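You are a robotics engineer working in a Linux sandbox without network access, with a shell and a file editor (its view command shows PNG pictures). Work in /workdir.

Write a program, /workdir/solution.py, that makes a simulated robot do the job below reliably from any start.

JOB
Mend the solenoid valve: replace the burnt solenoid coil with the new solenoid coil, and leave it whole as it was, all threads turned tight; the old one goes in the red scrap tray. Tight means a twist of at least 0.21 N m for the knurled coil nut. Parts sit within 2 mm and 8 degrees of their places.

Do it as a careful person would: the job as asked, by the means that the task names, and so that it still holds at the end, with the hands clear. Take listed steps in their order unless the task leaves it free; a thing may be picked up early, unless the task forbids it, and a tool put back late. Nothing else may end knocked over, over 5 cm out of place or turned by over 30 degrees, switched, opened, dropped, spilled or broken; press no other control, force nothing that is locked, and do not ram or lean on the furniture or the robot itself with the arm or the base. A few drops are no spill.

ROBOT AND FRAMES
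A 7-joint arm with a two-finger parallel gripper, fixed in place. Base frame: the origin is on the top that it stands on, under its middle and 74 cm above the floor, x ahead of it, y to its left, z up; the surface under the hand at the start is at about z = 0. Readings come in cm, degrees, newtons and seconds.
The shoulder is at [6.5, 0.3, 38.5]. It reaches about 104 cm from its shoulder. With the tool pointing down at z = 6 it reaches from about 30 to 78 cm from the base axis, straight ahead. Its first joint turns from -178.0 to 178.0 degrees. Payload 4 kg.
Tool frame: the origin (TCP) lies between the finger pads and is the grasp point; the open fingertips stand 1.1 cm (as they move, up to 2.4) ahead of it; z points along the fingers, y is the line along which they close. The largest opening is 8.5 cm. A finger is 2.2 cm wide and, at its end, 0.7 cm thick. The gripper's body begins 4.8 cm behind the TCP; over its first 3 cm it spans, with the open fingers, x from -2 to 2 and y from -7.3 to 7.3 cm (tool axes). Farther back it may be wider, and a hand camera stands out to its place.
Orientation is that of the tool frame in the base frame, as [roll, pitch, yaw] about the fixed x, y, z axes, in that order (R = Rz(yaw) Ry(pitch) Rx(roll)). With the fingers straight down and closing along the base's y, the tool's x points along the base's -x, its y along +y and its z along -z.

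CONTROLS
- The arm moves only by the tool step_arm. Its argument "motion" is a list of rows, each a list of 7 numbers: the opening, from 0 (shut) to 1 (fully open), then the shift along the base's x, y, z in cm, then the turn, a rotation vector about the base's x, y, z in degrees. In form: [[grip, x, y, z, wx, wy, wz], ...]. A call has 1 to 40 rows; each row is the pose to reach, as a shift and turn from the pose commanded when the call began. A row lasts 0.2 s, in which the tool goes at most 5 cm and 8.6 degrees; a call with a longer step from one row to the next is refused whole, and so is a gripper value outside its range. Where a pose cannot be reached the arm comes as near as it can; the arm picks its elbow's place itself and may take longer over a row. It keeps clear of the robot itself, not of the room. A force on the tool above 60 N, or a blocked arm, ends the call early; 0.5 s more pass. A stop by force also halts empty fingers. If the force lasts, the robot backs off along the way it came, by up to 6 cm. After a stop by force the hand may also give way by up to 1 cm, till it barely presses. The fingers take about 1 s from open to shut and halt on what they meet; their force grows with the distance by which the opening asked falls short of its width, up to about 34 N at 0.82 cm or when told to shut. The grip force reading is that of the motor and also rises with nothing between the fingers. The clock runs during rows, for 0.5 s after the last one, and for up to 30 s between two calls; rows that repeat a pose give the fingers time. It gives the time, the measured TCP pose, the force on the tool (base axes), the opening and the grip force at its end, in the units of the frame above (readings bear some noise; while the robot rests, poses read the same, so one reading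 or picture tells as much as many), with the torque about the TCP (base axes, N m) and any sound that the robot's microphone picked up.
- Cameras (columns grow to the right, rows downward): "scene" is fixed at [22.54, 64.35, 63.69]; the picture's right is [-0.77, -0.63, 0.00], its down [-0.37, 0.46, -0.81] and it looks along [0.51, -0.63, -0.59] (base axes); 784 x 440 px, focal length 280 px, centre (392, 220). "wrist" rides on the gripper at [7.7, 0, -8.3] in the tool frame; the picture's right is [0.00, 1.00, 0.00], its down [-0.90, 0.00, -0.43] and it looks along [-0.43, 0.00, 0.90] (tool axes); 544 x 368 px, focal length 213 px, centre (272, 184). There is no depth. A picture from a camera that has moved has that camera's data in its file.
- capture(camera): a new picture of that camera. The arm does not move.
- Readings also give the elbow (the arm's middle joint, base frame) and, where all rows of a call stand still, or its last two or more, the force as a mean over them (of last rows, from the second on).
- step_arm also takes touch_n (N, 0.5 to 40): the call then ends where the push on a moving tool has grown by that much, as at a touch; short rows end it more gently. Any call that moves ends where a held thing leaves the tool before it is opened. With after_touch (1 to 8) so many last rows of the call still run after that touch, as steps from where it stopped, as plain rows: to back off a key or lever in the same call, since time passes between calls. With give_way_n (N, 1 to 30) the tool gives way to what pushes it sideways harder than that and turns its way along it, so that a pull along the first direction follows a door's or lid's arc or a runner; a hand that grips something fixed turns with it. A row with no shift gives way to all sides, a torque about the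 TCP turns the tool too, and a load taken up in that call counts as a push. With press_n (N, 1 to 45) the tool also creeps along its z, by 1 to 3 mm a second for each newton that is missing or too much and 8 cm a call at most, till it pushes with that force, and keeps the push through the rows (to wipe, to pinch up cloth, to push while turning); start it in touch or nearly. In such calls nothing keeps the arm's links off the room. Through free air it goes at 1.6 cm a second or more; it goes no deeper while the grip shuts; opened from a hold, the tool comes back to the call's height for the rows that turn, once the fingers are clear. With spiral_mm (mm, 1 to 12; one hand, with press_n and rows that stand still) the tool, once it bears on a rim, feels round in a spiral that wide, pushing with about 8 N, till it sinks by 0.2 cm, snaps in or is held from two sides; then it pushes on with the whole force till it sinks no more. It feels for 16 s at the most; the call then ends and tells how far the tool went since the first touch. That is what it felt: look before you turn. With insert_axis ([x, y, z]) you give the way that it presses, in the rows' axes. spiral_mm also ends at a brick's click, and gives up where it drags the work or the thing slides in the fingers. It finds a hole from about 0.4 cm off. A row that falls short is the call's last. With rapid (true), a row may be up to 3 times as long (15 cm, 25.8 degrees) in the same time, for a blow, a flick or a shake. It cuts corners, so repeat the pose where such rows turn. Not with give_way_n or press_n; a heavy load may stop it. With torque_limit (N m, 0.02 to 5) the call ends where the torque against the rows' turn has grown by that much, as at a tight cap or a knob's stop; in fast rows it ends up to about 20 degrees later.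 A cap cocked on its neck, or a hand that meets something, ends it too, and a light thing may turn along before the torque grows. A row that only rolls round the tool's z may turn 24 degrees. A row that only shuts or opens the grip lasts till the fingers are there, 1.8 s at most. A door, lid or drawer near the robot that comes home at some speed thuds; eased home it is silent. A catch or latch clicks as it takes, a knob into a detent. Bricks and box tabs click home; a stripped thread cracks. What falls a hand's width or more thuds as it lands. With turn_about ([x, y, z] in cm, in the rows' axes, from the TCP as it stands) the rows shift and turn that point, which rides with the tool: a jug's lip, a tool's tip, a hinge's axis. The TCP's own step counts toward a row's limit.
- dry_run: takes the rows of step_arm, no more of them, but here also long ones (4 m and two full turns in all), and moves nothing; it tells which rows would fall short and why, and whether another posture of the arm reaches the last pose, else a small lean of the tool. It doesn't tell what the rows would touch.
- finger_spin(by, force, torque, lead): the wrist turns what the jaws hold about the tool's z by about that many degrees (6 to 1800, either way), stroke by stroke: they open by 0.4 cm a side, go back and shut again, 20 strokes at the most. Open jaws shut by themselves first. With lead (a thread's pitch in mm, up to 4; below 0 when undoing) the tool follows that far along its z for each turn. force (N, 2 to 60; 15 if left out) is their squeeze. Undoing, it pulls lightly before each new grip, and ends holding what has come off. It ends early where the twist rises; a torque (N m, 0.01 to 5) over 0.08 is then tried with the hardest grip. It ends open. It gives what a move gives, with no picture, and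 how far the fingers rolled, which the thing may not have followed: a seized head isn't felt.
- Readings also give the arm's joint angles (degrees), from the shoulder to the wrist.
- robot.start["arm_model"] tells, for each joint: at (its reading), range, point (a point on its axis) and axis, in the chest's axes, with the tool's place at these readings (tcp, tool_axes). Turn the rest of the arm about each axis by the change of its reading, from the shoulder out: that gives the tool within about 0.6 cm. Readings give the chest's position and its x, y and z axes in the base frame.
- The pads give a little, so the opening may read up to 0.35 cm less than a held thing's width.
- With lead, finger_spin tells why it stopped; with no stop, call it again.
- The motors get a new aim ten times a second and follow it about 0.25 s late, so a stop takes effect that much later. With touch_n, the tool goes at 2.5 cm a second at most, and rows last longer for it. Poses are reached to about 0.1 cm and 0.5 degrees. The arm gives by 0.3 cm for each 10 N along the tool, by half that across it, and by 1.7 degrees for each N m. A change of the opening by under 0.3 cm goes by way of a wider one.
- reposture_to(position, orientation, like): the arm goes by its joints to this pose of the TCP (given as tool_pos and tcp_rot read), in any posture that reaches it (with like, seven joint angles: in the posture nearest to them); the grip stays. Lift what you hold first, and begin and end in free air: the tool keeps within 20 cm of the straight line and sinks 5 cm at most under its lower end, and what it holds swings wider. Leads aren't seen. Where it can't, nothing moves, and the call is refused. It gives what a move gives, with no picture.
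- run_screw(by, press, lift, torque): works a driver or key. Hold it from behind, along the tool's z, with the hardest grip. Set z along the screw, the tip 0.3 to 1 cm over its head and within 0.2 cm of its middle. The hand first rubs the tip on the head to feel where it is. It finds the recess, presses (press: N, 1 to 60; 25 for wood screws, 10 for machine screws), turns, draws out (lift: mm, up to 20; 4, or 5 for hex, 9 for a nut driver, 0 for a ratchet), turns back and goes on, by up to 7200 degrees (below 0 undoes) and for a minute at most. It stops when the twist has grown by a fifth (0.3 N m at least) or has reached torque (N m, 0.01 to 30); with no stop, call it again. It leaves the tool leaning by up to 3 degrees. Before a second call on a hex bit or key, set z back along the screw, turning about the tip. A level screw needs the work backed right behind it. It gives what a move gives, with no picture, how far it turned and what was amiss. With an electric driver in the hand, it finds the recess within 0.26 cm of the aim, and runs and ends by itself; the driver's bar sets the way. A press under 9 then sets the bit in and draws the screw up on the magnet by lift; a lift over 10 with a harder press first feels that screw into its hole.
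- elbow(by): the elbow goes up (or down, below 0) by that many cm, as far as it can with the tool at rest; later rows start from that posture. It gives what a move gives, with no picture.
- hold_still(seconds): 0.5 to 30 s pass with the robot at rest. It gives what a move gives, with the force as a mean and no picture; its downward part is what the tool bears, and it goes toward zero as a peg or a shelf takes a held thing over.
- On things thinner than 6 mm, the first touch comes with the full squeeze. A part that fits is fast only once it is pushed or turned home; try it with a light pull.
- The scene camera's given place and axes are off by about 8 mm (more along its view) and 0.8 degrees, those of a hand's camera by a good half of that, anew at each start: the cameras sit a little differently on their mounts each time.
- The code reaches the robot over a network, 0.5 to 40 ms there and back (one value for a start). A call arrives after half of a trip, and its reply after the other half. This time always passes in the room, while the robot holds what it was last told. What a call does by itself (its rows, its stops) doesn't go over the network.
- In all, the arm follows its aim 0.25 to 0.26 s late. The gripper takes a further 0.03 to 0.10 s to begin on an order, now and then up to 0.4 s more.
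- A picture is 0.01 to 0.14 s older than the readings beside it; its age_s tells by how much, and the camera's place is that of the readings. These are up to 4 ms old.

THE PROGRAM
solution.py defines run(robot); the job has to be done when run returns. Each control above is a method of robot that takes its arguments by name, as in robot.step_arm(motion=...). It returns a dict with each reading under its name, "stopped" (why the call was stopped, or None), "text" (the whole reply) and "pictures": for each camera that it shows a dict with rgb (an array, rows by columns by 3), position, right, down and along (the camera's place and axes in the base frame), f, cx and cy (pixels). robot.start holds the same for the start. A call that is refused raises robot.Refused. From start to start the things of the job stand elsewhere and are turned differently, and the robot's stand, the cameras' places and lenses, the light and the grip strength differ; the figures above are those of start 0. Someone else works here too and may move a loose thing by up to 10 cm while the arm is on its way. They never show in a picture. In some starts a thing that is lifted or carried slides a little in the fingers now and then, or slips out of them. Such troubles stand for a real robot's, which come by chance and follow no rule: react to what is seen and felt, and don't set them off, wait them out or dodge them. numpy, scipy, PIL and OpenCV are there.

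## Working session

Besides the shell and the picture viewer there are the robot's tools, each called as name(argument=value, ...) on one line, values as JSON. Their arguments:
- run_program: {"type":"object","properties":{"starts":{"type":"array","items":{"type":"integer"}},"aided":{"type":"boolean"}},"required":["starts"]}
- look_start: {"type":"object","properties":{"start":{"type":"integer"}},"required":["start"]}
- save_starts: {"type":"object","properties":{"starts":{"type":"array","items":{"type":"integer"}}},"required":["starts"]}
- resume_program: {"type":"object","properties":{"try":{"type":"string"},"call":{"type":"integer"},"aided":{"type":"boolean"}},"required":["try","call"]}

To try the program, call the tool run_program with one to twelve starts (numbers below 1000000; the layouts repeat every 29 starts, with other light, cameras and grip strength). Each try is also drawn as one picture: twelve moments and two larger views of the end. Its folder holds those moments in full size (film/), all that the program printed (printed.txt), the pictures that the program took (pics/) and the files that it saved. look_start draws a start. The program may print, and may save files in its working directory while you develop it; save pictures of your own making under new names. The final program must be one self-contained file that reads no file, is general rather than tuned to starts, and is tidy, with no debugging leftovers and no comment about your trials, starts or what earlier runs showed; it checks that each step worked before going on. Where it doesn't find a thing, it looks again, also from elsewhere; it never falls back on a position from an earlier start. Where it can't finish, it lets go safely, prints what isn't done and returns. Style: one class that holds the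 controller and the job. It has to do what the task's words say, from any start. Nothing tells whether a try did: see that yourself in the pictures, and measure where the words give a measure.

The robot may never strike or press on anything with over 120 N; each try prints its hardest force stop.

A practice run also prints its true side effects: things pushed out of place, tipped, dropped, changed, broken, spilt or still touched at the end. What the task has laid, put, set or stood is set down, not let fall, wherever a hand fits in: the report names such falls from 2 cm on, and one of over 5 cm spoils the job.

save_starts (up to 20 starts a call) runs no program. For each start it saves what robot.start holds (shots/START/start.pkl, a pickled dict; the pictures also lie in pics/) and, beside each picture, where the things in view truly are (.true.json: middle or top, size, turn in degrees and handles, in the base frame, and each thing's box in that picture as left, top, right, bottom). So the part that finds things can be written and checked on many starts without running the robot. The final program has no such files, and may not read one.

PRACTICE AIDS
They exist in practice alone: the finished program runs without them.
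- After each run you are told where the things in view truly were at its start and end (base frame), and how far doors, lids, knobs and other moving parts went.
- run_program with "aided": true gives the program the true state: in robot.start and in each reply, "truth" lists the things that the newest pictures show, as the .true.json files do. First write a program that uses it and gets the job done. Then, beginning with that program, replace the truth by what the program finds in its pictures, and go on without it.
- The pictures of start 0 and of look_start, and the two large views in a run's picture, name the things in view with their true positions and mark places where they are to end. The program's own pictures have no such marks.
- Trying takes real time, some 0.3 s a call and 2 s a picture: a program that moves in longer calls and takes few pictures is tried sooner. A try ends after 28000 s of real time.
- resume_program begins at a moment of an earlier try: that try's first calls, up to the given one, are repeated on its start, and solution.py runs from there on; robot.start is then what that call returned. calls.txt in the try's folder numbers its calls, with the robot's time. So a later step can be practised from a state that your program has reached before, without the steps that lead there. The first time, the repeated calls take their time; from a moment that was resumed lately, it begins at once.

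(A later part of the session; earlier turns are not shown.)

```bash
cd /workdir; ls; wc part1.py part2.py dev.py; cat part1.py
```

```text
ba.py
ba2.py
cache
col.py
crop.py
dev.py
ds.py
ds2.py
e1.py
e10.py
e2.py
e3.py
e4.py
e5.py
e6.py
e7.py
e8.py
e9.py
ed.py
fault.py
fault2.py
final.py
fix.pkl
kin.py
lg.sh
lib0.py
mont.py
off.py
part1.py
part1_v1.py
part1_v2.py
part1_v3.py
part2.py
part2_v1.py
part2_v2.py
part2_v3.py
pics
probe.py
r_nut.pkl
r_other.pkl
runs
shots
slides.py
solution.py
start0
t1.py
t10.py
t11.py
t12.py
t13.py
t14.py
t15.py
t16.py
t17.py
t18.py
t19.py
t2.py
t20.py
t21.py
t22.py
t23.py
t24.py
t25.py
t26.py
t27.py
t28.py
t29.py
t3.py
t30.py
t31.py
t32.py
t4.py
t5.py
t6.py
t7.py
t8.py
t9.py
v
vis.py
vis0.py
  409  2636 20727 part1.py
  802  4952 42134 part2.py
   54   267  3318 dev.py
 1265  7855 66179 total
"""Replaces the burnt coil of a solenoid valve. Lengths are in cm, angles in degrees."""
import contextlib
import itertools
from types import SimpleNamespace as Bag

import cv2
import numpy as np
from scipy.optimize import least_squares
from scipy.spatial import cKDTree
from scipy.spatial.transform import Rotation

# ---------------------------------------------------------------- geometry

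UP = np.array([0.0, 0.0, 1.0])
FLAT = np.array([1.0, 1.0, 0.0])


def wrap(angle):
    return (angle + 180) % 360 - 180


def heading(angle):
    return np.array([np.cos(np.radians(angle)), np.sin(np.radians(angle)), 0.0])


def bearing(vector):
    return float(np.degrees(np.arctan2(vector[1], vector[0])))


def apart(a, b=0):
    """Distance in plan."""
    return np.linalg.norm((a - b)[..., :2], axis=-1)


def unit(vectors):
    return vectors / np.maximum(np.linalg.norm(vectors, axis=-1, keepdims=True), 1e-9)


def turn(rotvec):
    return Rotation.from_rotvec(rotvec, degrees=True).as_matrix()


def place(at=(0, 0, 0), axes=np.eye(3)):
    pose = np.eye(4)
    pose[:3, :3], pose[:3, 3] = axes, at
    return pose


def carry(pose, points):
    return points @ pose[:3, :3].T + pose[:3, 3]


def nudge(pose, change):
    """The pose shifted by change[:3] and turned about its own origin by change[3:]."""
    return place(pose[:3, 3] + change[:3], turn(change[3:]) @ pose[:3, :3])


def raised(pose, by):
    return place(by * UP) @ pose


def tilt(pose):
    return np.degrees(np.arccos(np.clip(pose[2, 2], -1, 1)))


def grid(reach, step):
    ticks = np.arange(-reach, reach + step / 2, step)
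    return np.stack(np.meshgrid(ticks, ticks), -1).reshape(-1, 2)


# ---------------------------------------------------------------- models of the things

# Bounds of log brightness, log red/green and log green/blue, each relative to the bench.
TONES = np.array([[[-9.0, -0.55], [-0.08, 0.05], [-0.16, -0.025]],
                  [[-0.50, 9.0], [-0.09, 0.00], [-0.16, -0.06]],
                  [[-1.20, 9.0], [-0.06, 0.27], [0.22, 0.90]],
                  [[-1.30, 0.00], [0.12, 0.46], [0.02, 0.34]],
                  [[-0.70, -0.20], [-0.09, -0.01], [-0.16, -0.06]],
                  [[-9.0, 0.10], [0.38, 9.0], [-0.15, 0.04]],
                  [[-0.60, 0.30], [-0.02, 0.04], [-0.02, 0.04]],
                  [[-9.0, 0.00], [-0.08, 0.27], [-0.16, 0.90]],
                  [[-0.80, 9.0], [-0.09, 0.04], [-0.16, 0.04]],
                  [[0.22, 9.0], [-0.20, 0.05], [-0.22, 0.30]]], np.float32)
TONE_SLACK = np.array([0.2, 0.04, 0.04], np.float32)
BLACK, STEEL, BRASS, BROWN, GREY, RED, BENCH, HOLE, LABEL, SHINY_BRASS = range(10)
LUG_REACH = 3.01


def disc(radius, corners=24, x=0.0, y=0.0):
    angles = np.arange(corners) * 2 * np.pi / corners
    return np.c_[x + radius * np.cos(angles), y + radius * np.sin(angles)]


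def rect(x0, x1, y0, y1):
    return np.array([[x0, y0], [x1, y0], [x1, y1], [x0, y1]], float)


def prism(outline, z0, z1, tone, step=0.35):
    """A convex solid as points on its edges, spots on its faces and its bounding planes."""
    sides = np.roll(outline, -1, 0) - outline
    corners, length = len(outline), np.linalg.norm(sides, axis=1)
    along = np.c_[unit(sides), np.zeros(corners)]
    out = np.cross(along, UP)
    offsets = (out[:, :2] * outline).sum(1)
    count = np.maximum(1, np.round(length / step)).astype(int)
    side = np.repeat(np.arange(corners), count)
    rim = outline[side] + sides[side] * np.concatenate([(np.arange(n) + 0.5) / n for n in count])[:, None]
    inside = outline.mean(0) + grid(np.ptp(outline, axis=0).max() / 2, step)
    inside = inside[(inside @ out[:, :2].T < offsets - 0.02).all(1)]
    layers = round((z1 - z0) / step)

    def table(xy, *columns):
        return np.hstack([xy] + [np.broadcast_to(c, (len(xy), np.shape(c)[-1])) for c in columns])

    edges, spots = [], []
    for z, cap in ((z1, UP), (z0, -UP)):
        spots.append(table(inside, [z], cap * step ** 2))
        edges.append(table(rim, [z], along[side], out[side] if layers else cap, cap, [0]))
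    for z in z0 + (z1 - z0) * (np.arange(layers) + 0.5) / max(layers, 1):
        spots.append(table(rim, [z], out[side] * (length / count)[side, None] * (z1 - z0) / layers))
        edges.append(table(outline, [z], UP, out, np.roll(out, 1, 0), [corners > 8]))
    edges, spots = np.vstack(edges), np.vstack(spots)
    return Bag(edge=edges[:, :3], along=edges[:, 3:6], left=edges[:, 6:9], right=edges[:, 9:12],
               smooth=edges[:, 12] > 0, spot=spots[:, :3], area=spots[:, 3:], tone=np.full(len(spots), tone),
               normal=np.vstack([out, UP, -UP]), offset=np.r_[offsets, z1, -z0], faces=np.array([corners + 2]))


def moved(model, pose):
    turned = {key: vars(model)[key] @ pose[:3, :3].T for key in ('along', 'left', 'right', 'area', 'normal')}
    return Bag(**{**vars(model), **turned, 'edge': carry(pose, model.edge), 'spot': carry(pose, model.spot),
                  'offset': model.offset + turned['normal'] @ pose[:3, 3]})


def join(*models):
    return Bag(**{key: np.concatenate([vars(model)[key] for model in models]) for key in vars(models[0])})


def coil_model(tone, ring, bore):
    """A coil in these tones, about its middle, with the lug towards +x."""
    solids = [prism(disc(2.08), -2.14, 2.14, tone), prism(rect(1.8, LUG_REACH, -1.04, 1.04), -1.12, 1.12, tone),
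              prism(disc(1.32), 2.14, 2.16, ring, 0.15), prism(disc(0.97), 2.16, 2.18, bore, 0.2),
              prism(disc(0.85), -2.16, -2.14, bore, 0.2)]
    if tone == BLACK:
        solids.append(moved(prism(rect(-0.42, 0.58, -0.91, 0.91), 3.02, 3.03, LABEL), place(axes=turn([0, 90, 0]))))
    return join(*solids)


COIL, BURNT_COIL = coil_model(BLACK, STEEL, BLACK), coil_model(BROWN, HOLE, HOLE)
SPACER = join(prism(disc(2.07), -0.46, 0.46, STEEL), prism(disc(0.89), -0.48, 0.48, HOLE, 0.2))
NUT = join(prism(disc(1.49), -0.7, 0.42, SHINY_BRASS, 0.25), prism(disc(1.28), 0.42, 0.9, SHINY_BRASS, 0.25),
           prism(disc(0.85), -0.72, -0.7, SHINY_BRASS, 0.15))
TRAY = prism(rect(-5.96, 5.96, -6.91, 6.91), 0, 2.95, RED, 0.7)
BODY = join(prism(rect(-5.02, 5.02, -8.03, 8.03), 0, 0.44, GREY, 0.6),
            prism(rect(-3.64, 3.64, -5.36, 5.36), 0.44, 4.32, STEEL, 0.6),
            prism(disc(2.0, 6) @ [[0, 1], [-1, 0]], 4.32, 5.5, STEEL, 0.6),
            prism(disc(0.74), 5.5, 15.8, HOLE, 0.5),
            *[prism(disc(0.6, 12, x, y), 1.0, 1.08, STEEL, 0.4) for x in (-3.8, 3.8) for y in (-6.8, 6.8)],
            *[moved(prism(disc(0.73, 12), 3.64, 5.3, SHINY_BRASS, 0.4), place([0, y, 2.25], turn([0, 90, 0])))
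              for y in (-3.3, 3.3)])
VALVE = join(BODY, *[moved(model, place(z * UP)) for model, z in
                     ((BURNT_COIL, 7.65), (SPACER, 10.25), (COIL, 12.85), (NUT, 15.85))])

# ---------------------------------------------------------------- the arm and the hand

SHOULDER = np.array([6.5, 0.3, 38.5])
UPPER_ARM, FOREARM, WRIST = 42.1, 31.45, np.array([0, 0, -31.0])


def posed(position, azimuth, pitch=0):
    """A tool pose with a level closing axis: the camera towards azimuth, the fingers pitched that way from plumb."""
    return place(position, turn(azimuth * UP) @ turn([0, -pitch, 0]) @ np.diag([1.0, -1, -1]))


def swing_and_lean(tool):
    """The tool's azimuth, and the rotation vector that leans it away from straight down."""
    axis = np.cross(UP, -tool[:3, 2])
    lean = unit(axis) * np.degrees(np.arctan2(np.linalg.norm(axis), -tool[2, 2]))
    return bearing(turn(-lean) @ tool[:3, 0]), lean


def fingertip(gap):
    """How far the fingertips stand ahead of the TCP."""
    return np.interp(gap, [0, 3, 4.2, 6.4, 8.5], [2.4, 2.35, 2.2, 1.8, 1.1])


def hand_boxes(gap):
    """The fingers and the palm as x, y and z ranges in the tool frame."""
    tip, half = fingertip(gap), gap / 2
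    finger = [[(-1.1, 1.1), (half, half + 0.75), (tip - 3.8, tip)],
              [(-0.8, 0.8), (half + 0.7, half + 1.5), (tip - 3.8, tip - 1.8)],
              [(-1.4, 1.4), (half + 0.3, half + 2.0), (tip - 5.2, tip - 3.4)],
              [(-2.0, 2.0), (min(half + 0.3, 1.5 + half / 3), half + 3.1), (-7.8, tip - 5.0)]]
    return finger + [[x, (-y[1], -y[0]), z] for x, y, z in finger] + [[(-2, 2), (-3.8, 3.8), (-7.8, -4.8)]]


def hand_balls(gap):
    """The fingers, the body, the camera and the wrist as balls (x, y, z, radius) in the tool frame."""
    tip, half = fingertip(gap), gap / 2
    finger = [(x, half + 0.35, z, 0.5) for x in (-0.7, 0.7) for z in (1.8, tip - 1.6)]
    finger += [(0, half + 0.8, tip - 2.9, 1.0), (0, half + 1.0, tip - 4.6, 1.4), (0, half + 1.2, -5.8, 2.2)]
    body = [(0, 0, -8.8, 4), (0, 0, -13, 4.5), (0, 0, -20, 6), (0, 0, -28, 7), (4.5, 0, -10.5, 2.5), (7.7, 0, -9.5, 3)]
    return np.array(finger + [(x, -y, z, radius) for x, y, z, radius in finger] + body)


def in_reach(tool):
    """Whether the arm gets there with its elbow up, and without folding its wrist back or winding it to a stop."""
    span = carry(tool, WRIST) - SHOULDER
    stretch = np.linalg.norm(span)
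    if not 26 < stretch < 69:
        return False
    corner = np.arccos((FOREARM ** 2 + stretch ** 2 - UPPER_ARM ** 2) / (2 * FOREARM * stretch))
    slope = np.arccos(span[2] / stretch) + corner
    hand = turn([0, -np.degrees(slope), 0]) @ turn(-bearing(span) * UP) @ tool[:3, :3]
    roll, bend, spin = bearing(hand[:, 2]), tilt(hand), bearing(hand[2] * [1, -1, 0])
    return abs(wrap(roll + spin)) < 155 if bend < 15 else abs(roll) < 85 and bend < 110 and abs(spin) < 156


# ---------------------------------------------------------------- seeing


def make_view(picture, mount, tool, gap):
    """A wrist picture with its corrected camera, its gradients and how well each pixel suits each tone."""
    given = place(picture['position'], np.array([picture['right'], picture['down'], picture['along']]).T)
    image = cv2.GaussianBlur(np.asarray(picture['rgb'], np.float32), (0, 0), 0.6)
    view = Bag(given=given, camera=given @ mount, f=picture['f'], image=image,
               centre=np.array([picture['cx'], picture['cy']]) - 0.5,
               slope=np.dstack([cv2.Sobel(image, -1, *order, scale=1 / 8) for order in ((1, 0), (0, 1))]),
               free=np.zeros(image.shape[:2], np.float32))
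    view.free[2:-2, 2:-2] = 1
    for box in hand_boxes(gap):
        corners = project(view, carry(tool, np.array(list(itertools.product(*box)))))
        cv2.fillConvexPoly(view.free, cv2.convexHull(np.round(corners).astype(np.int32)), 0)
    red, green, blue = np.moveaxis(np.log(image + 8), 2, 0)
    shade = np.dstack([green, red - green, green - blue])
    rough = cv2.blur(np.abs(cv2.Laplacian(cv2.GaussianBlur(green, (0, 0), 1.5), -1)), (9, 9))
    plain = (view.free > 0) & (image[..., 1] > 70)
    shade -= np.median(shade[plain & (rough <= np.median(rough[plain]))], axis=0)
    beyond = [np.maximum(low - shade, shade - high) / TONE_SLACK for low, high in TONES.transpose(0, 2, 1)]
    view.tones = np.dstack([np.clip(1 - 2 * np.maximum.reduce(cv2.split(b)), -1, 1) * view.free for b in beyond])
    view.tones[..., SHINY_BRASS] = view.tones[..., [BRASS, SHINY_BRASS]].max(2)
    glare = (image[..., 1] > max(225, 0.96 * image[..., 1].max())) & (view.free > 0)
    for metal in (SHINY_BRASS, STEEL):
        view.tones[glare, metal] = 1
    bare = (view.tones[..., BENCH] > 0) & (np.linalg.norm(view.slope, axis=2) < 9)
    _, patches = cv2.connectedComponents(cv2.erode(bare.astype(np.uint8), np.ones((3, 3))))
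    size, light = np.bincount(patches.ravel()), np.bincount(patches.ravel(), shade[..., 0].ravel())
    view.bench = ((size > 8000) & (light > -0.2 * size))[patches] & (patches > 0)
    return view


def project(view, points, camera=None):
    camera = view.camera if camera is None else camera
    local = (points - camera[:3, 3]) @ camera[:3, :3]
    return view.centre + view.f * local[..., :2] / np.maximum(local[..., 2:], 0.1)


def cast(view, pixels, z):
    """Where the rays of these pixels meet the level z."""
    rays = np.concatenate([(pixels - view.centre) / view.f, np.ones_like(pixels[..., :1])], -1) @ view.camera[:3, :3].T
    return view.camera[:3, 3] + rays * (z - view.camera[2, 3]) / np.minimum(rays[..., 2:], -1e-3)


def pick(layer, pixels, *channel):
    """The layer at the nearest pixels; the border stands for everything outside."""
    column, row = (np.clip(np.round(pixels[..., k]).astype(int), 0, layer.shape[1 - k] - 1) for k in (0, 1))
    return layer[(row, column, *channel)]


def hidden(model, points, eye):
    """Which of the points the model's solids hide from the eye."""
    near = (points @ model.normal.T - model.offset).astype(np.float32)
    far = (eye @ model.normal.T - model.offset).astype(np.float32)
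    first = np.cumsum(model.faces) - model.faces
    with np.errstate(divide='ignore', invalid='ignore'):
        share = near / (near - far)
    enter = np.maximum.reduceat(np.where(near > 0, np.where(far > 0, 2, share), 0), first, axis=1)
    leave = np.minimum.reduceat(np.where((near <= 0) & (far > 0), share, 1), first, axis=1)
    return (enter < leave).any(1)


def unblocked(view, points, others):
    return np.ones(len(points)) if others is None else 1.0 - hidden(others, points + 0.1 * UP, view.camera[:3, 3])


def edges_seen(view, model, pose):
    """The edge points that the model turns to the camera, with their pixels and their normals in the picture."""
    eye = carry(np.linalg.inv(pose), view.camera[:3, 3])
    left, right = (((eye - model.edge) * face).sum(1) > 0 for face in (model.left, model.right))
    index = np.flatnonzero(np.where(model.smooth, left != right, left | right))
    index = index[~hidden(model, (model.edge + 0.007 * (model.left + model.right))[index], eye)]
    pixels = project(view, carry(pose, model.edge[index]))
    tangents = unit(project(view, carry(pose, model.edge[index] + 0.01 * model.along[index])) - pixels)
    return model.edge[index], pixels, tangents @ [[0, 1], [-1, 0]]


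def likeness(view, model, pose, others=None, shifts=np.zeros((1, 2))):
    """How the picture's colours and edges agree with the model, at the best of these shifts in the picture.

    quality is about 1 for a true match in full sight; evidence also grows with how much is explained.
    """
    eye = carry(np.linalg.inv(pose), view.camera[:3, 3])
    size = (unit(eye - model.spot) * model.area).sum(1)
    index = np.flatnonzero(size > 0)
    stride = len(index) // 900 + 1
    index = index[::stride]
    index = index[~hidden(model, model.spot[index] + 0.005 * unit(model.area[index]), eye)]
    spots, tone, size = carry(pose, model.spot[index]), model.tone[index], size[index] * stride
    weight = size / np.sqrt(np.bincount(tone, size))[tone]
    suits = pick(view.tones, project(view, spots) + shifts[:, None], tone) * unblocked(view, spots, others)
    colour = suits @ weight / max(weight.sum(), 1e-9)
    points, pixels, normals = edges_seen(view, model, pose)
    pixels = pixels + shifts[:, None]
    slope, free = pick(view.slope, pixels), pick(view.free, pixels) * unblocked(view, carry(pose, points), others)
    across = np.linalg.norm(slope[..., :3] * normals[:, :1] + slope[..., 3:] * normals[:, 1:], axis=2)
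    along = np.linalg.norm(slope[..., :3] * normals[:, 1:] - slope[..., 3:] * normals[:, :1], axis=2)
    crisp = (across - along) / (across + along + 5)
    quality = 0.4 * colour + (crisp * free).sum(1) / max(len(normals), 1)
    evidence = 4 * suits @ size + ((crisp - 0.2) * free).sum(1)
    best, middle = quality.argmax(), carry(pose, model.edge.mean(0))
    shift = cast(view, project(view, middle) + shifts[best], middle[2]) - middle if len(shifts) > 1 else 0 * UP
    return Bag(quality=quality[best], colour=colour[best], evidence=evidence[best], pose=place(shift) @ pose)


def trace(view, model, pose, reach, others=None):
    """Pairs the model's edge points with the sharpest edges within reach pixels across them."""
    points, pixels, normals = edges_seen(view, model, pose)
    steps = np.arange(-reach - 1, reach + 1.1, 0.5)
    lines = (pixels[:, None] + steps[:, None] * normals[:, None]).astype(np.float32)
    profile = cv2.remap(view.image, lines, None, cv2.INTER_LINEAR) if len(lines) else np.zeros((0, len(steps), 3))
    jump = np.linalg.norm(profile[:, 2:] - profile[:, :-2], axis=2)
    before, peak, after, steps = jump[:, :-2], jump[:, 1:-1], jump[:, 2:], steps[2:-2]
    worth = peak * ((peak >= before) & (peak > after)) * np.exp(-2 * (steps / reach) ** 2)
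    best = np.arange(len(worth)), worth.argmax(1)
    offset = steps[best[1]] + 0.25 * (before - after)[best] / np.minimum((before - 2 * peak + after)[best], -1e-6)
    weight = np.clip(peak[best] / 30 - 0.15, 0, 1) * (worth[best] > 0) * pick(view.free, pixels)
    weight *= unblocked(view, carry(pose, points), others)
    return points, pixels + np.clip(offset, -reach, reach)[:, None] * normals, normals * np.sqrt(weight)[:, None]


def softened(errors, scale):
    return np.sign(errors) * np.sqrt(np.log1p((errors / scale) ** 2))


def fit(view, model, pose, spread, others=None):
    """The pose that lays the model on the picture's edges; spread says how far each of its six numbers may go."""
    change, spread = np.zeros(6), np.array(spread, float)
    for reach in (4, 3, 2, 2):
        points, found, normals = trace(view, model, nudge(pose, change * spread), reach, others)

        def misfit(x):
            across = ((project(view, carry(nudge(pose, x * spread), points)) - found) * normals).sum(1)
            return np.r_[softened(across, reach / 3), x]
        change = least_squares(misfit, change, method='lm', max_nfev=60).x
    return nudge(pose, change * spread)


def calibrate(views, valve):
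    """The camera's error on its mount and the valve's pose that suit all of these views."""
    spread, x = np.array([0.5, 0.5, 0.7, 0.5, 0.5, 0.5, 2, 2, 0, 0, 0, 5]), np.zeros(12)
    for reach in (4, 4, 3, 2, 2):
        pairs = []
        for view in views:
            view.camera = view.given @ nudge(np.eye(4), (x * spread)[:6])
            pose = nudge(valve, (x * spread)[6:])
            if not x.any():
                pose = fit(view, VALVE, centred(view, VALVE, pose, 2).pose, (1, 1, 1, 0, 0, 5))
            pairs.append((view, *trace(view, VALVE, pose, reach)))

        def misfit(y):
            mount, pose = nudge(np.eye(4), (y * spread)[:6]), nudge(valve, (y * spread)[6:])
            across = np.concatenate([((project(view, carry(pose, points), view.given @ mount) - found) * normals).sum(1)
                                     for view, points, found, normals in pairs])
            return np.r_[softened(across, reach / 3 if x.any() else 5), y]
        x = least_squares(misfit, x, method='lm', max_nfev=200).x
    return nudge(np.eye(4), (x * spread)[:6]), nudge(valve, (x * spread)[6:])


def blobs(view, tones, z, radius, most, allowed=lambda points: True):
    """Middles of patches of about this radius on the level z: for each of the tones the clearest few."""
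    cell, count, found = radius / 4, int(50 / (radius / 4)), []
    ticks = np.arange(-count, count + 1) * cell
    points = view.camera[:3, 3] * FLAT + np.dstack([*np.meshgrid(ticks, ticks), np.full((len(ticks),) * 2, z)])
    for tone in tones:
        plan = ((pick(view.tones, project(view, points), tone) > 0) & allowed(points)).astype(np.float32)
        plan = cv2.morphologyEx(plan, cv2.MORPH_CLOSE, np.ones((3, 3)))
        score = cv2.GaussianBlur(plan, (0, 0), 2.5) - 0.9 * cv2.GaussianBlur(plan, (0, 0), 7)
        peaks = (score >= cv2.dilate(score, np.ones((7, 7)))) & (score > 0.1)
        found += [point for point in points[peaks][np.argsort(-score[peaks])][:most]
                  if all(apart(point, earlier) > cell * 1.5 for earlier in found)]
    return found


def best_of(view, model, poses, spread, others=None, reach=2, tries=4):
    """Of these rough poses the match that explains the picture best once it is fitted."""
    rough = sorted((likeness(view, model, pose, others, grid(reach, reach / 2)) for pose in poses),
                   key=lambda match: -match.evidence)
    return max((likeness(view, model, fit(view, model, match.pose, spread, others), others) for match in rough[:tries]),
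               key=lambda match: match.evidence)


def centred(view, model, pose, reach, others=None):
    """The best match within reach (cm) of this pose, on its level."""
    pixels = reach * view.f / np.linalg.norm(pose[:3, 3] - view.camera[:3, 3])
    pose = likeness(view, model, pose, others, grid(pixels, pixels / 6)).pose
    return likeness(view, model, pose, others, grid(pixels / 6, pixels / 18))


def spun(pose, step):
    return [nudge(pose, np.r_[0, 0, 0, 0, 0, angle]) for angle in range(0, 360, step)]
```

```bash
cd /workdir; sed -n 1,420p part2.py
```

```text
# ---------------------------------------------------------------- the job

STEM_TOP = 15.9
PALM_STOP = 11.3          # the lowest TCP over the stem at which the palm stays off its tip
BLOCK_TOP, PLATE_TOP, TRAY_FLOOR = 4.32, 0.44, 0.4
THREAD_PITCH, THREAD_LENGTH = 0.15, 0.9
STROKE = 220              # how far the wrist turns the nut in one grip
TORQUES = (0.42, 0.32)    # N m: asked of the last turn, the second where the fingers slip at the first
PITCHES = (-30, -15, 0, 15, 30, 38, 45, 52, 60)   # of the hand just above the bench
LOOK_HEIGHT = 22
KNURL_ALLOWANCE = 0.22    # the quality that the stripes of a lying nut take from its match
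EVEN_CONTRAST = 1.65      # between that of a part's plain end and that of its ringed end
CLUTTER_TOP = 27          # how high unknown things on the bench are taken to be

# How far a fit may go in x, y, z and about x, y, z.
ON_LEVEL, ON_STEM, ANYHOW = (1, 1, 0, 0, 0, 15), (0.1, 0.1, 0.5, 1, 1, 15), (0.3, 0.3, 0.3, 4, 4, 8)

TOPSY = place(axes=turn([180, 0, 0]))

MAP_X, MAP_Y = np.arange(-30.0, 111), np.arange(-110.0, 111)
CELLS = np.dstack([*np.meshgrid(MAP_X, MAP_Y), np.zeros((len(MAP_Y), len(MAP_X)))])


def lying(pose):
    return 25 < tilt(pose) < 155


def righting(grip):
    """The pitch of the hand at which a part that is gripped like this stands upright."""
    return np.degrees(np.arctan2(grip[0, 2], -grip[2, 2]))


def lowest_corner(tool, gap):
    return tool[2, 3] + 2.35 * tool[2, 2] - 1.1 * abs(tool[2, 0]) - (gap / 2 + 0.7) * abs(tool[2, 1])


def circle(radius, z):
    return np.c_[disc(radius), np.full(24, z)]


def within(pose, points, *half_sides):
    """Which points lie, in plan, inside a rectangle about this pose."""
    return (np.abs(carry(np.linalg.inv(pose), points))[..., :2] < half_sides).all(-1)


def loose_part(name, model, tones, radius, half, seat, depth):
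    """half is half its height, seat the height of its middle on the valve, depth the TCP's height over its middle."""
    return Bag(name=name, model=model, tones=tones, radius=radius, half=half, seat=seat, depth=depth,
               lug=half > 2, tumbles=half > 0.8, pose=None, grip=None, fell=False)


class ValveRepair:
    """Strips the valve's stem, scraps the burnt coil and builds the stack again with the new one.

    A step that may work at another go raises InterruptedError; RuntimeError ends the job.
    """

    def __init__(self, robot):
        self.robot, self.reading = robot, robot.start
        self.opening, self.held = 1.0, None
        self.mount, self.valve = np.eye(4), None
        self.in_sight, self.bare = np.zeros((2, *CELLS.shape[:2]))  # how often each cell was seen, and seen as bench
        self.shunned = []                                           # places where a part could not be set down
        self.nut = loose_part('coil nut', NUT, [BRASS, SHINY_BRASS], 1.5, 0.85, 15.85, 1.8)
        self.upper = loose_part('sound coil', COIL, [BLACK], 2.1, 2.14, 12.85, 1.65)
        self.spacer = loose_part('spacer', SPACER, [STEEL], 2.1, 0.46, 10.25, 1.95)
        self.burnt = loose_part('burnt coil', BURNT_COIL, [BROWN], 2.1, 2.14, 7.65, 3.7)
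        self.new = loose_part('new coil', COIL, [BLACK], 2.1, 2.14, 7.65, 2.95)
        self.tray = loose_part('scrap tray', TRAY, [RED], 6.5, 0, 0, 0)
        self.parts = [self.nut, self.upper, self.spacer, self.burnt, self.new]

    def run(self):
        steps = [('find the valve', self.find_valve), ('find the tray', self.find, self.tray),
                 ('find the new coil', self.find, self.new), ('take off the nut', self.take_off, self.nut),
                 ('take off the sound coil', self.take_off, self.upper),
                 ('take off the spacer', self.take_off, self.spacer), ('scrap the burnt coil', self.scrap),
                 ('fit the new coil', self.put_on, self.new), ('fit the spacer', self.put_on, self.spacer),
                 ('fit the sound coil', self.put_on, self.upper), ('screw the nut tight', self.screw_on),
                 ('check the tray', self.scrap), ('check the valve', self.inspect)]
        try:
            while steps:
                self.persist(*steps[0][1:])
                steps.pop(0)
        except Exception as trouble:
            print(f'Stopped: {trouble}. Not done: {"; ".join(step[0] for step in steps)}.')
        self.withdraw()

    def persist(self, step, *arguments):
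        for _ in range(10):
            try:
                return step(*arguments)
            except InterruptedError as trouble:
                last = trouble
                self.recover()
        raise RuntimeError(last)

    def recover(self):
        """Empties the hand without letting anything fall, and takes it up out of the way."""
        for _ in range(5):
            with contextlib.suppress(InterruptedError):
                if self.held:
                    self.lift()
                    self.park()
                self.jaws(max(self.opening, 0.6))
                return self.lift()
        raise RuntimeError('the hand could not be freed')

    def withdraw(self):
        try:
            self.recover()
            self.move(raised(self.tool, max(0, 28 - self.tool[2, 3])))
        except (InterruptedError, RuntimeError, self.robot.Refused) as trouble:
            print(f'The hand could not be taken clear: {trouble}.')

    # ------------------------------------------------------------ moving

    @property
    def tool(self):
        axes = Rotation.from_euler('xyz', self.reading['tcp_rot'], degrees=True).as_matrix()
        return place(self.reading['tool_pos'], axes)

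    @property
    def gap(self):
        return self.reading['finger_gap']

    @property
    def stem(self):
        return self.valve[:3, 3]

    def step(self, rows, **guard):
        """Runs rows of shift and turn; tells whether the guard ended them, and notices a lost part."""
        motion = [[float(number) for number in (self.opening, *row)] for row in rows]
        self.reading = self.robot.step_arm(motion=motion, **guard)
        stopped, part = self.reading['stopped'] or '', self.held
        if part:
            part.pose = self.tool @ part.grip
            if self.gap < 2 * part.radius - 1:
                self.held, part.fell = None, True
                self.reading = self.robot.hold_still(seconds=1.5)
                raise InterruptedError(f'the {part.name} slipped out of the fingers')
        if stopped and 'asked' not in stopped:
            raise InterruptedError(stopped)
        return bool(stopped)

    def jaws(self, opening):
        self.opening = opening
        self.step(np.zeros((2, 6)))

    def path(self, goal, pace=4.0):
        """Poses on the straight way to goal; the wrist turns the way that stays within its range."""
        start = self.tool
        (first, first_lean), (last, last_lean) = swing_and_lean(start), swing_and_lean(goal)
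        here, there = (bearing(carry(pose, WRIST) - SHOULDER) for pose in (start, goal))
        wound = wrap(first - here)
        wound += 360 * np.round((self.reading['joint angles'][6] - wound) / 360)
        swing, shift = wrap(last - there) - wound + wrap(there - here), goal[:3, 3] - start[:3, 3]
        count = int(1 + max(np.linalg.norm(shift) / pace, (abs(swing) + np.linalg.norm(last_lean - first_lean)) / 8))
        return [place(start[:3, 3] + share * shift, turn(first_lean + share * (last_lean - first_lean))
                      @ posed(0, first + share * swing)[:3, :3]) for share in np.arange(1, count + 1) / count]

    def move(self, goal, pace=None, **guard):
        """Goes straight to goal at pace cm a row; tells whether the guard stopped it short."""
        for _ in range(6):
            start, poses = self.tool, self.path(goal, pace or (2.0 if self.held else 4.0))
            rows = [np.r_[pose[:3, 3] - start[:3, 3],
                          Rotation.from_matrix(pose[:3, :3] @ start[:3, :3].T).as_rotvec(degrees=True)]
                    for pose in poses[:38]]
            if self.step(rows + rows[-1:] * 2, **guard):
                return True
            if len(poses) <= 38:
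                break
        return False

    def settle(self, goal, tolerance=0.05):
        for _ in range(3):
            self.move(goal)
            if np.linalg.norm(self.tool[:3, 3] - goal[:3, 3]) < tolerance:
                return
        if np.linalg.norm(self.tool[:3, 3] - goal[:3, 3]) > 0.5:
            raise InterruptedError('the arm fell short of a pose')

    def lift(self):
        """Straight up till the hand and what it holds are off the bench, and off the stem if near it."""
        lowest = self.held.pose[2, 3] - self.held.half if self.held else self.tool[2, 3] - 2.4
        near = self.valve is not None and apart(self.tool[:3, 3], self.stem) < 6
        rise = (STEM_TOP + 1.5 if near else 5) - lowest
        if rise > 0:
            self.move(raised(self.tool, rise), pace=1.2)

    def overlook(self, outward):
        """Takes the hand high over the bench in this direction, with the arm in its plain posture."""
        goal = posed(56 * heading(outward) + 42 * UP, outward)
        with contextlib.suppress(InterruptedError):
            self.move(raised(self.tool, 42 - self.tool[2, 3]))
        if self.tool[2, 3] < CLUTTER_TOP + 7:
            self.move(goal)
        try:
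            self.reading = self.robot.reposture_to(position=goal[:3, 3].tolist(), orientation=[180, 0, outward],
                                                   like=[outward, 20, 0, 80, 0, 80, 0])
        except self.robot.Refused:
            self.move(goal)

    def travel(self, goal):
        """Up, across and down to goal, as high as the things on the way ask for. A contorted arm is unwound first."""
        joints = self.reading['joint angles']
        if not self.held and (abs(joints[2]) > 85 or abs(joints[4]) > 100 or joints[5] < 0):
            self.overlook(bearing(self.tool[:3, 3]))
        start, obstacles = self.tool, self.obstacles(self.held, sheer=True)
        way = [start] + self.path(goal, 2.5)
        for height in np.arange(max(start[2, 3], goal[2, 3]), 46, 1.5):
            if self.room([raised(pose, height - pose[2, 3]) for pose in way], self.gap, obstacles, self.held) > 1.2:
                break
        if height > start[2, 3] + 0.3:
            self.move(raised(start, height - start[2, 3]), pace=1.2 if self.held else None)
        if height > goal[2, 3] + 0.3:
            self.move(raised(goal, height - goal[2, 3]))
        if self.room([goal], self.gap, obstacles, self.held) > 0:
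            self.move(goal)
        elif self.move(goal, touch_n=12):
            self.move(raised(self.tool, 5))
            raise InterruptedError('the hand met something on its way down')

    def twist(self, angle, **guard):
        """Rolls the hand about the stem (anticlockwise from above undoes); with shut fingers it follows the thread."""
        rise = THREAD_PITCH * angle / 360 if self.opening == 0 else 0
        shares = np.r_[np.linspace(0, 1, int(abs(angle) / 14) + 2)[1:], 1]
        return self.step(np.outer(shares, [0, 0, rise, 0, 0, angle]), **guard)

    # ------------------------------------------------------------ what is where

    def on_stem(self, part):
        return part.pose is not None and apart(part.pose[:3, 3], self.stem) < 0.6 and tilt(part.pose) < 15

    def seated(self, part):
        return self.on_stem(part) and part.pose[2, 3] < part.seat + 0.1

    def support(self, points):
        """The height of what a part at these points would rest on."""
        return np.select([within(self.valve, points, 3.7, 5.4), within(self.valve, points, 5, 8), self.in_tray(points)],
                         [BLOCK_TOP, PLATE_TOP, TRAY_FLOOR])

    def in_tray(self, points):
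        return self.tray.pose is not None and within(self.tray.pose, points, 5.4, 6.4)

    def others(self, part):
        """The valve and all parts but this one, as one model."""
        return join(moved(BODY, self.valve), *[moved(other.model, other.pose) for other in self.parts
                                               if other is not part and other.pose is not None])

    def note_footprint(self, thing, pose):
        """Counts the ground under a known thing as bench, so that only unknown things remain as clutter."""
        outline = carry(pose, thing.edge)[:, :2] - CELLS[0, 0, :2]
        ground = cv2.fillConvexPoly(np.zeros(self.bare.shape, np.uint8), cv2.convexHull(outline.astype(np.int32)), 1)
        self.bare[cv2.dilate(ground, np.ones((7, 7))) > 0] = np.inf

    def open_bench(self, share=0.25):
        """For each cell its distance from the clutter (above 0) or into it (below 0).

        Bench is what looked like it in more than this share of the pictures: plain card may do so in a few.
        """
        bench = cv2.morphologyEx((self.bare > share * self.in_sight).astype(np.uint8), cv2.MORPH_CLOSE, np.ones((3, 3)))
        return cv2.distanceTransform(bench, cv2.DIST_L2, 5) - cv2.distanceTransform(1 - bench, cv2.DIST_L2, 5)

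    def obstacles(self, part, sheer=False):
        """Points on everything but this part; clutter is taken to rise steeply from its foot, or even sheer."""
        depth = self.open_bench()
        near = apart(CELLS, self.stem) < 70
        clutter = near & (depth < 0)
        points = [CELLS[clutter] + np.minimum(-2.2 * depth[clutter], CLUTTER_TOP)[:, None] * UP, self.others(part).spot]
        if sheer:
            walls = near & (depth > -13) & (cv2.dilate((depth < -3).astype(np.uint8), np.ones((5, 5))) > 0)
            points += [CELLS[walls] + z * UP for z in range(CLUTTER_TOP, 0, -3)]
        if self.tray.pose is not None:
            points.append(carry(self.tray.pose, TRAY.edge))
        return cKDTree(np.vstack(points))

    @staticmethod
    def room(poses, gap, obstacles, held=None):
        """The least clearance of the hand, and of what it holds, at these poses."""
        balls = hand_balls(gap)
        if held:
            balls = np.vstack([balls, [*held.grip[:3, 3], max(held.half, 1.5)]])
        centres = np.array([carry(pose, balls[:, :3]) for pose in poses])
        above_bench = np.where(balls[:, 3] > 2.2, centres[..., 2], np.inf)
        return (np.minimum(obstacles.query(centres, distance_upper_bound=12)[0], above_bench) - balls[:, 3]).min()

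    # ------------------------------------------------------------ looking

    def look(self):
        view = make_view(self.robot.capture(camera='wrist')['pictures']['wrist'], self.mount, self.tool, self.gap)
        pixels = project(view, CELLS)
        self.in_sight += pick(view.free, pixels)
        self.bare += pick(view.bench, pixels)
        return view

    def look_at(self, point, height, azimuth=None):
        """A picture from straight above the point, or from as near to that as the arm reaches."""
        now = swing_and_lean(self.tool)[0] if azimuth is None else azimuth
        obstacles, options = self.obstacles(self.held, sheer=True), []
        for swing, pitch, short in itertools.product(range(-180, 180, 30), (0, 15, 30), range(0, 31, 6)):
            pose = posed(0, now + swing, pitch)
            pose[:3, 3] = point * FLAT + height * UP - 5.5 * heading(now + swing) - short * unit(point * FLAT)
            if in_reach(pose):
                tight = max(0, 2 - self.room([pose], self.gap, obstacles, self.held))
                ahead, _, below = carry(np.linalg.inv(pose), point * FLAT)
                out_of_sight = max(0, ahead - 0.28 * below - 2, 4 - ahead - 0.1 * below)
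                options.append((abs(swing) / 60 + pitch / 5 + short / 2 + 3 * tight + 2 * out_of_sight, tight, pose))
        if not options:
            return self.look()
        _, tight, pose = min(options, key=lambda option: option[0])
        self.travel(raised(pose, max(0, 33 - height) if tight > 1 else 0))
        return self.look()

    def face_valve(self, height=LOOK_HEIGHT):
        """The tool pose over the stem from which the camera sees the lugs."""
        outward = bearing(self.stem)
        return posed(self.stem + height * UP, outward + np.clip(wrap(bearing(self.valve[:3, 0]) - outward), -140, 140))

    def valve_in(self, view, *expected):
        """The best match for the valve under a patch that might be its nut, or where it is expected."""
        points = [*expected, *blobs(view, self.nut.tones, self.nut.seat + 0.5, self.nut.radius, 8)]
        matches = [best_of(view, VALVE, spun(place(point * FLAT), 15), ON_LEVEL, reach=4) for point in points]
        return max((match for match in matches if match.quality > 0.3), key=lambda match: match.quality, default=None)

    def find_valve(self):
        """Sweeps the bench for the valve, then measures it and the camera's mounting from several sides."""
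        start = bearing(self.tool[:3, 3])
        for swing in (0, -40, -80, 40, 80, 120, -120):
            self.overlook(float(np.clip(start + swing, -150, 150)))
            match = self.valve_in(self.look())
            if match:
                point = match.pose[:3, 3]
                self.move(posed(point + 36 * UP - 5.5 * unit(point), bearing(point)))
                views = [self.look()]
                match = self.valve_in(views[0], point)
            if match and match.quality > 0.5:
                break
        else:
            raise RuntimeError('the valve is not to be seen')
        self.valve = match.pose
        self.note_footprint(BODY, self.valve)
        front = self.face_valve(36)
        far_side = bearing(self.stem) - np.copysign(110, wrap(swing_and_lean(front)[0] - bearing(self.stem)))
        for pose in (posed(self.stem + 36 * UP, far_side), posed(self.stem + 21 * UP, far_side),
                     posed(self.stem + 21 * UP, bearing(self.stem)), self.face_valve(21), front):
            self.move(pose)
            views.append(self.look())
        self.mount, self.valve = calibrate(views, self.valve)
        if likeness(views[-2], VALVE, self.valve).quality < 0.6:
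            raise InterruptedError('the valve could not be measured')
        for part in (self.nut, self.upper, self.spacer, self.burnt):
            part.pose = raised(self.valve, part.seat)

    def stances(self, view, part, point, step):
        """The part tried at about this point in each way that it may rest, step degrees apart; likeliest first."""
        foot = point * FLAT + self.support(point) * (part is not self.tray) * UP
        poses = [place(foot + part.half * UP)]
        tumbled = part.fell and part.tumbles
        if tumbled:
            poses.append(poses[0] @ TOPSY)
        if part.lug or part is self.tray:
            poses = [pose for end in poses for pose in spun(end, step // 2 if part is self.tray else step)]
        for roll in ((-110, -55, 0, 55, 110, 180) if part.lug else (0,)) if tumbled else ():
            height = LUG_REACH if roll == 180 else part.radius
            poses += spun(place(foot + height * UP, turn([0, -90, 0]) @ turn(roll * UP)), step)
        matches = [centred(view, part.model, pose, 0.8 * part.radius) for pose in poses]
        enough = max(match.colour for match in matches) - 0.25
        return sorted((match for match in matches if match.colour > enough), key=lambda match: -match.evidence)

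    def sightings(self, view, part, around=None):
        """Places in this picture where the part may be, off the stem and with bench round about; likeliest first."""
        others, depth, points = self.others(part), self.open_bench(0), [] if around is None else [around]
        for level in (0, BLOCK_TOP) if part.fell else (0,):
            points += blobs(view, part.tones, level + max(part.half, 1), part.radius * (1.15 if part.lug else 1), 20,
                            lambda cells: abs(self.support(cells) - level) < 1)
            if part.fell and part is self.spacer:
                points += list(carry(self.valve, np.c_[grid(8, 2), np.full(81, level)]))

        def plausible(point):
            about = pick(depth, (point - CELLS[0, 0])[:2] + disc(1.3 * part.radius + 3))
            return (24 < apart(point) < 98 and (around is None or apart(point, around) < 2 + part.radius)
                    and (about > 0).mean() > 0.55 and (part is self.tray or unblocked(view, point[None], others)))
        matches = sorted((self.stances(view, part, point, 60)[0] for point in filter(plausible, points)),
                         key=lambda match: -match.quality)
        return [match.pose[:3, 3] for match in matches if match.quality > 0.35 and match.colour > 0.1]

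    def close_look(self, part, spot):
        """The best match near this spot, seen from right above it."""
        view, others = self.look_at(spot, LOOK_HEIGHT + 10 * (part is self.tray)), self.others(part)
        spots = self.sightings(view, part, spot)
        if not spots:
            return Bag(quality=0)
        poses = [match.pose for match in self.stances(view, part, spots[0], 15)[:10]]
        match = best_of(view, part.model, poses, ON_LEVEL, others, tries=10)
        if part.fell:
            tipped = best_of(view, part.model, [match.pose], ANYHOW, others)
            match = tipped if tipped.quality > match.quality + 0.08 else match
        if lying(match.pose) and part is self.nut:
            brassy = (pick(view.tones, project(view, carry(match.pose, NUT.spot)), BRASS) > 0).mean() > 0.25
            match.quality = (match.quality + KNURL_ALLOWANCE) * brassy
        if lying(match.pose) and match.quality > 0.55:
            match.pose = self.right_way_round(part, match.pose)
        elif part is self.nut and part.fell:
            face = project(view, match.pose[:3, 3] + np.vstack([circle(r, part.half) for r in (0.6, 0.75, 0.9)]))
            bored = np.linalg.norm(pick(view.slope, face), axis=1).mean() > 0.07 * pick(view.image, face, 0).mean()
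            match.pose = place(match.pose[:3, 3], turn([180 * bored, 0, 0]))
        return match

    def right_way_round(self, part, pose):
        """Looks at each end of a lying part: a bright ring round a dark hole is a coil's top, or the nut's bottom."""
        def contrast(way):
            view = self.look_at(carry(way, 17 * UP), LOOK_HEIGHT, bearing(way[:3, 2]))
            ring, hole = (project(view, carry(way, circle(r, part.half))) + grid(2, 1)[:, None] for r in (1.1, 0.3))
            if not pick(view.free, ring).all():
                return EVEN_CONTRAST
            return (pick(view.image, ring, 1).mean(1) / (pick(view.image, hole, 1).mean(1) + 1)).max()
        marked = max(pose, pose @ TOPSY, key=contrast)
        return marked if part.lug else marked @ TOPSY
```

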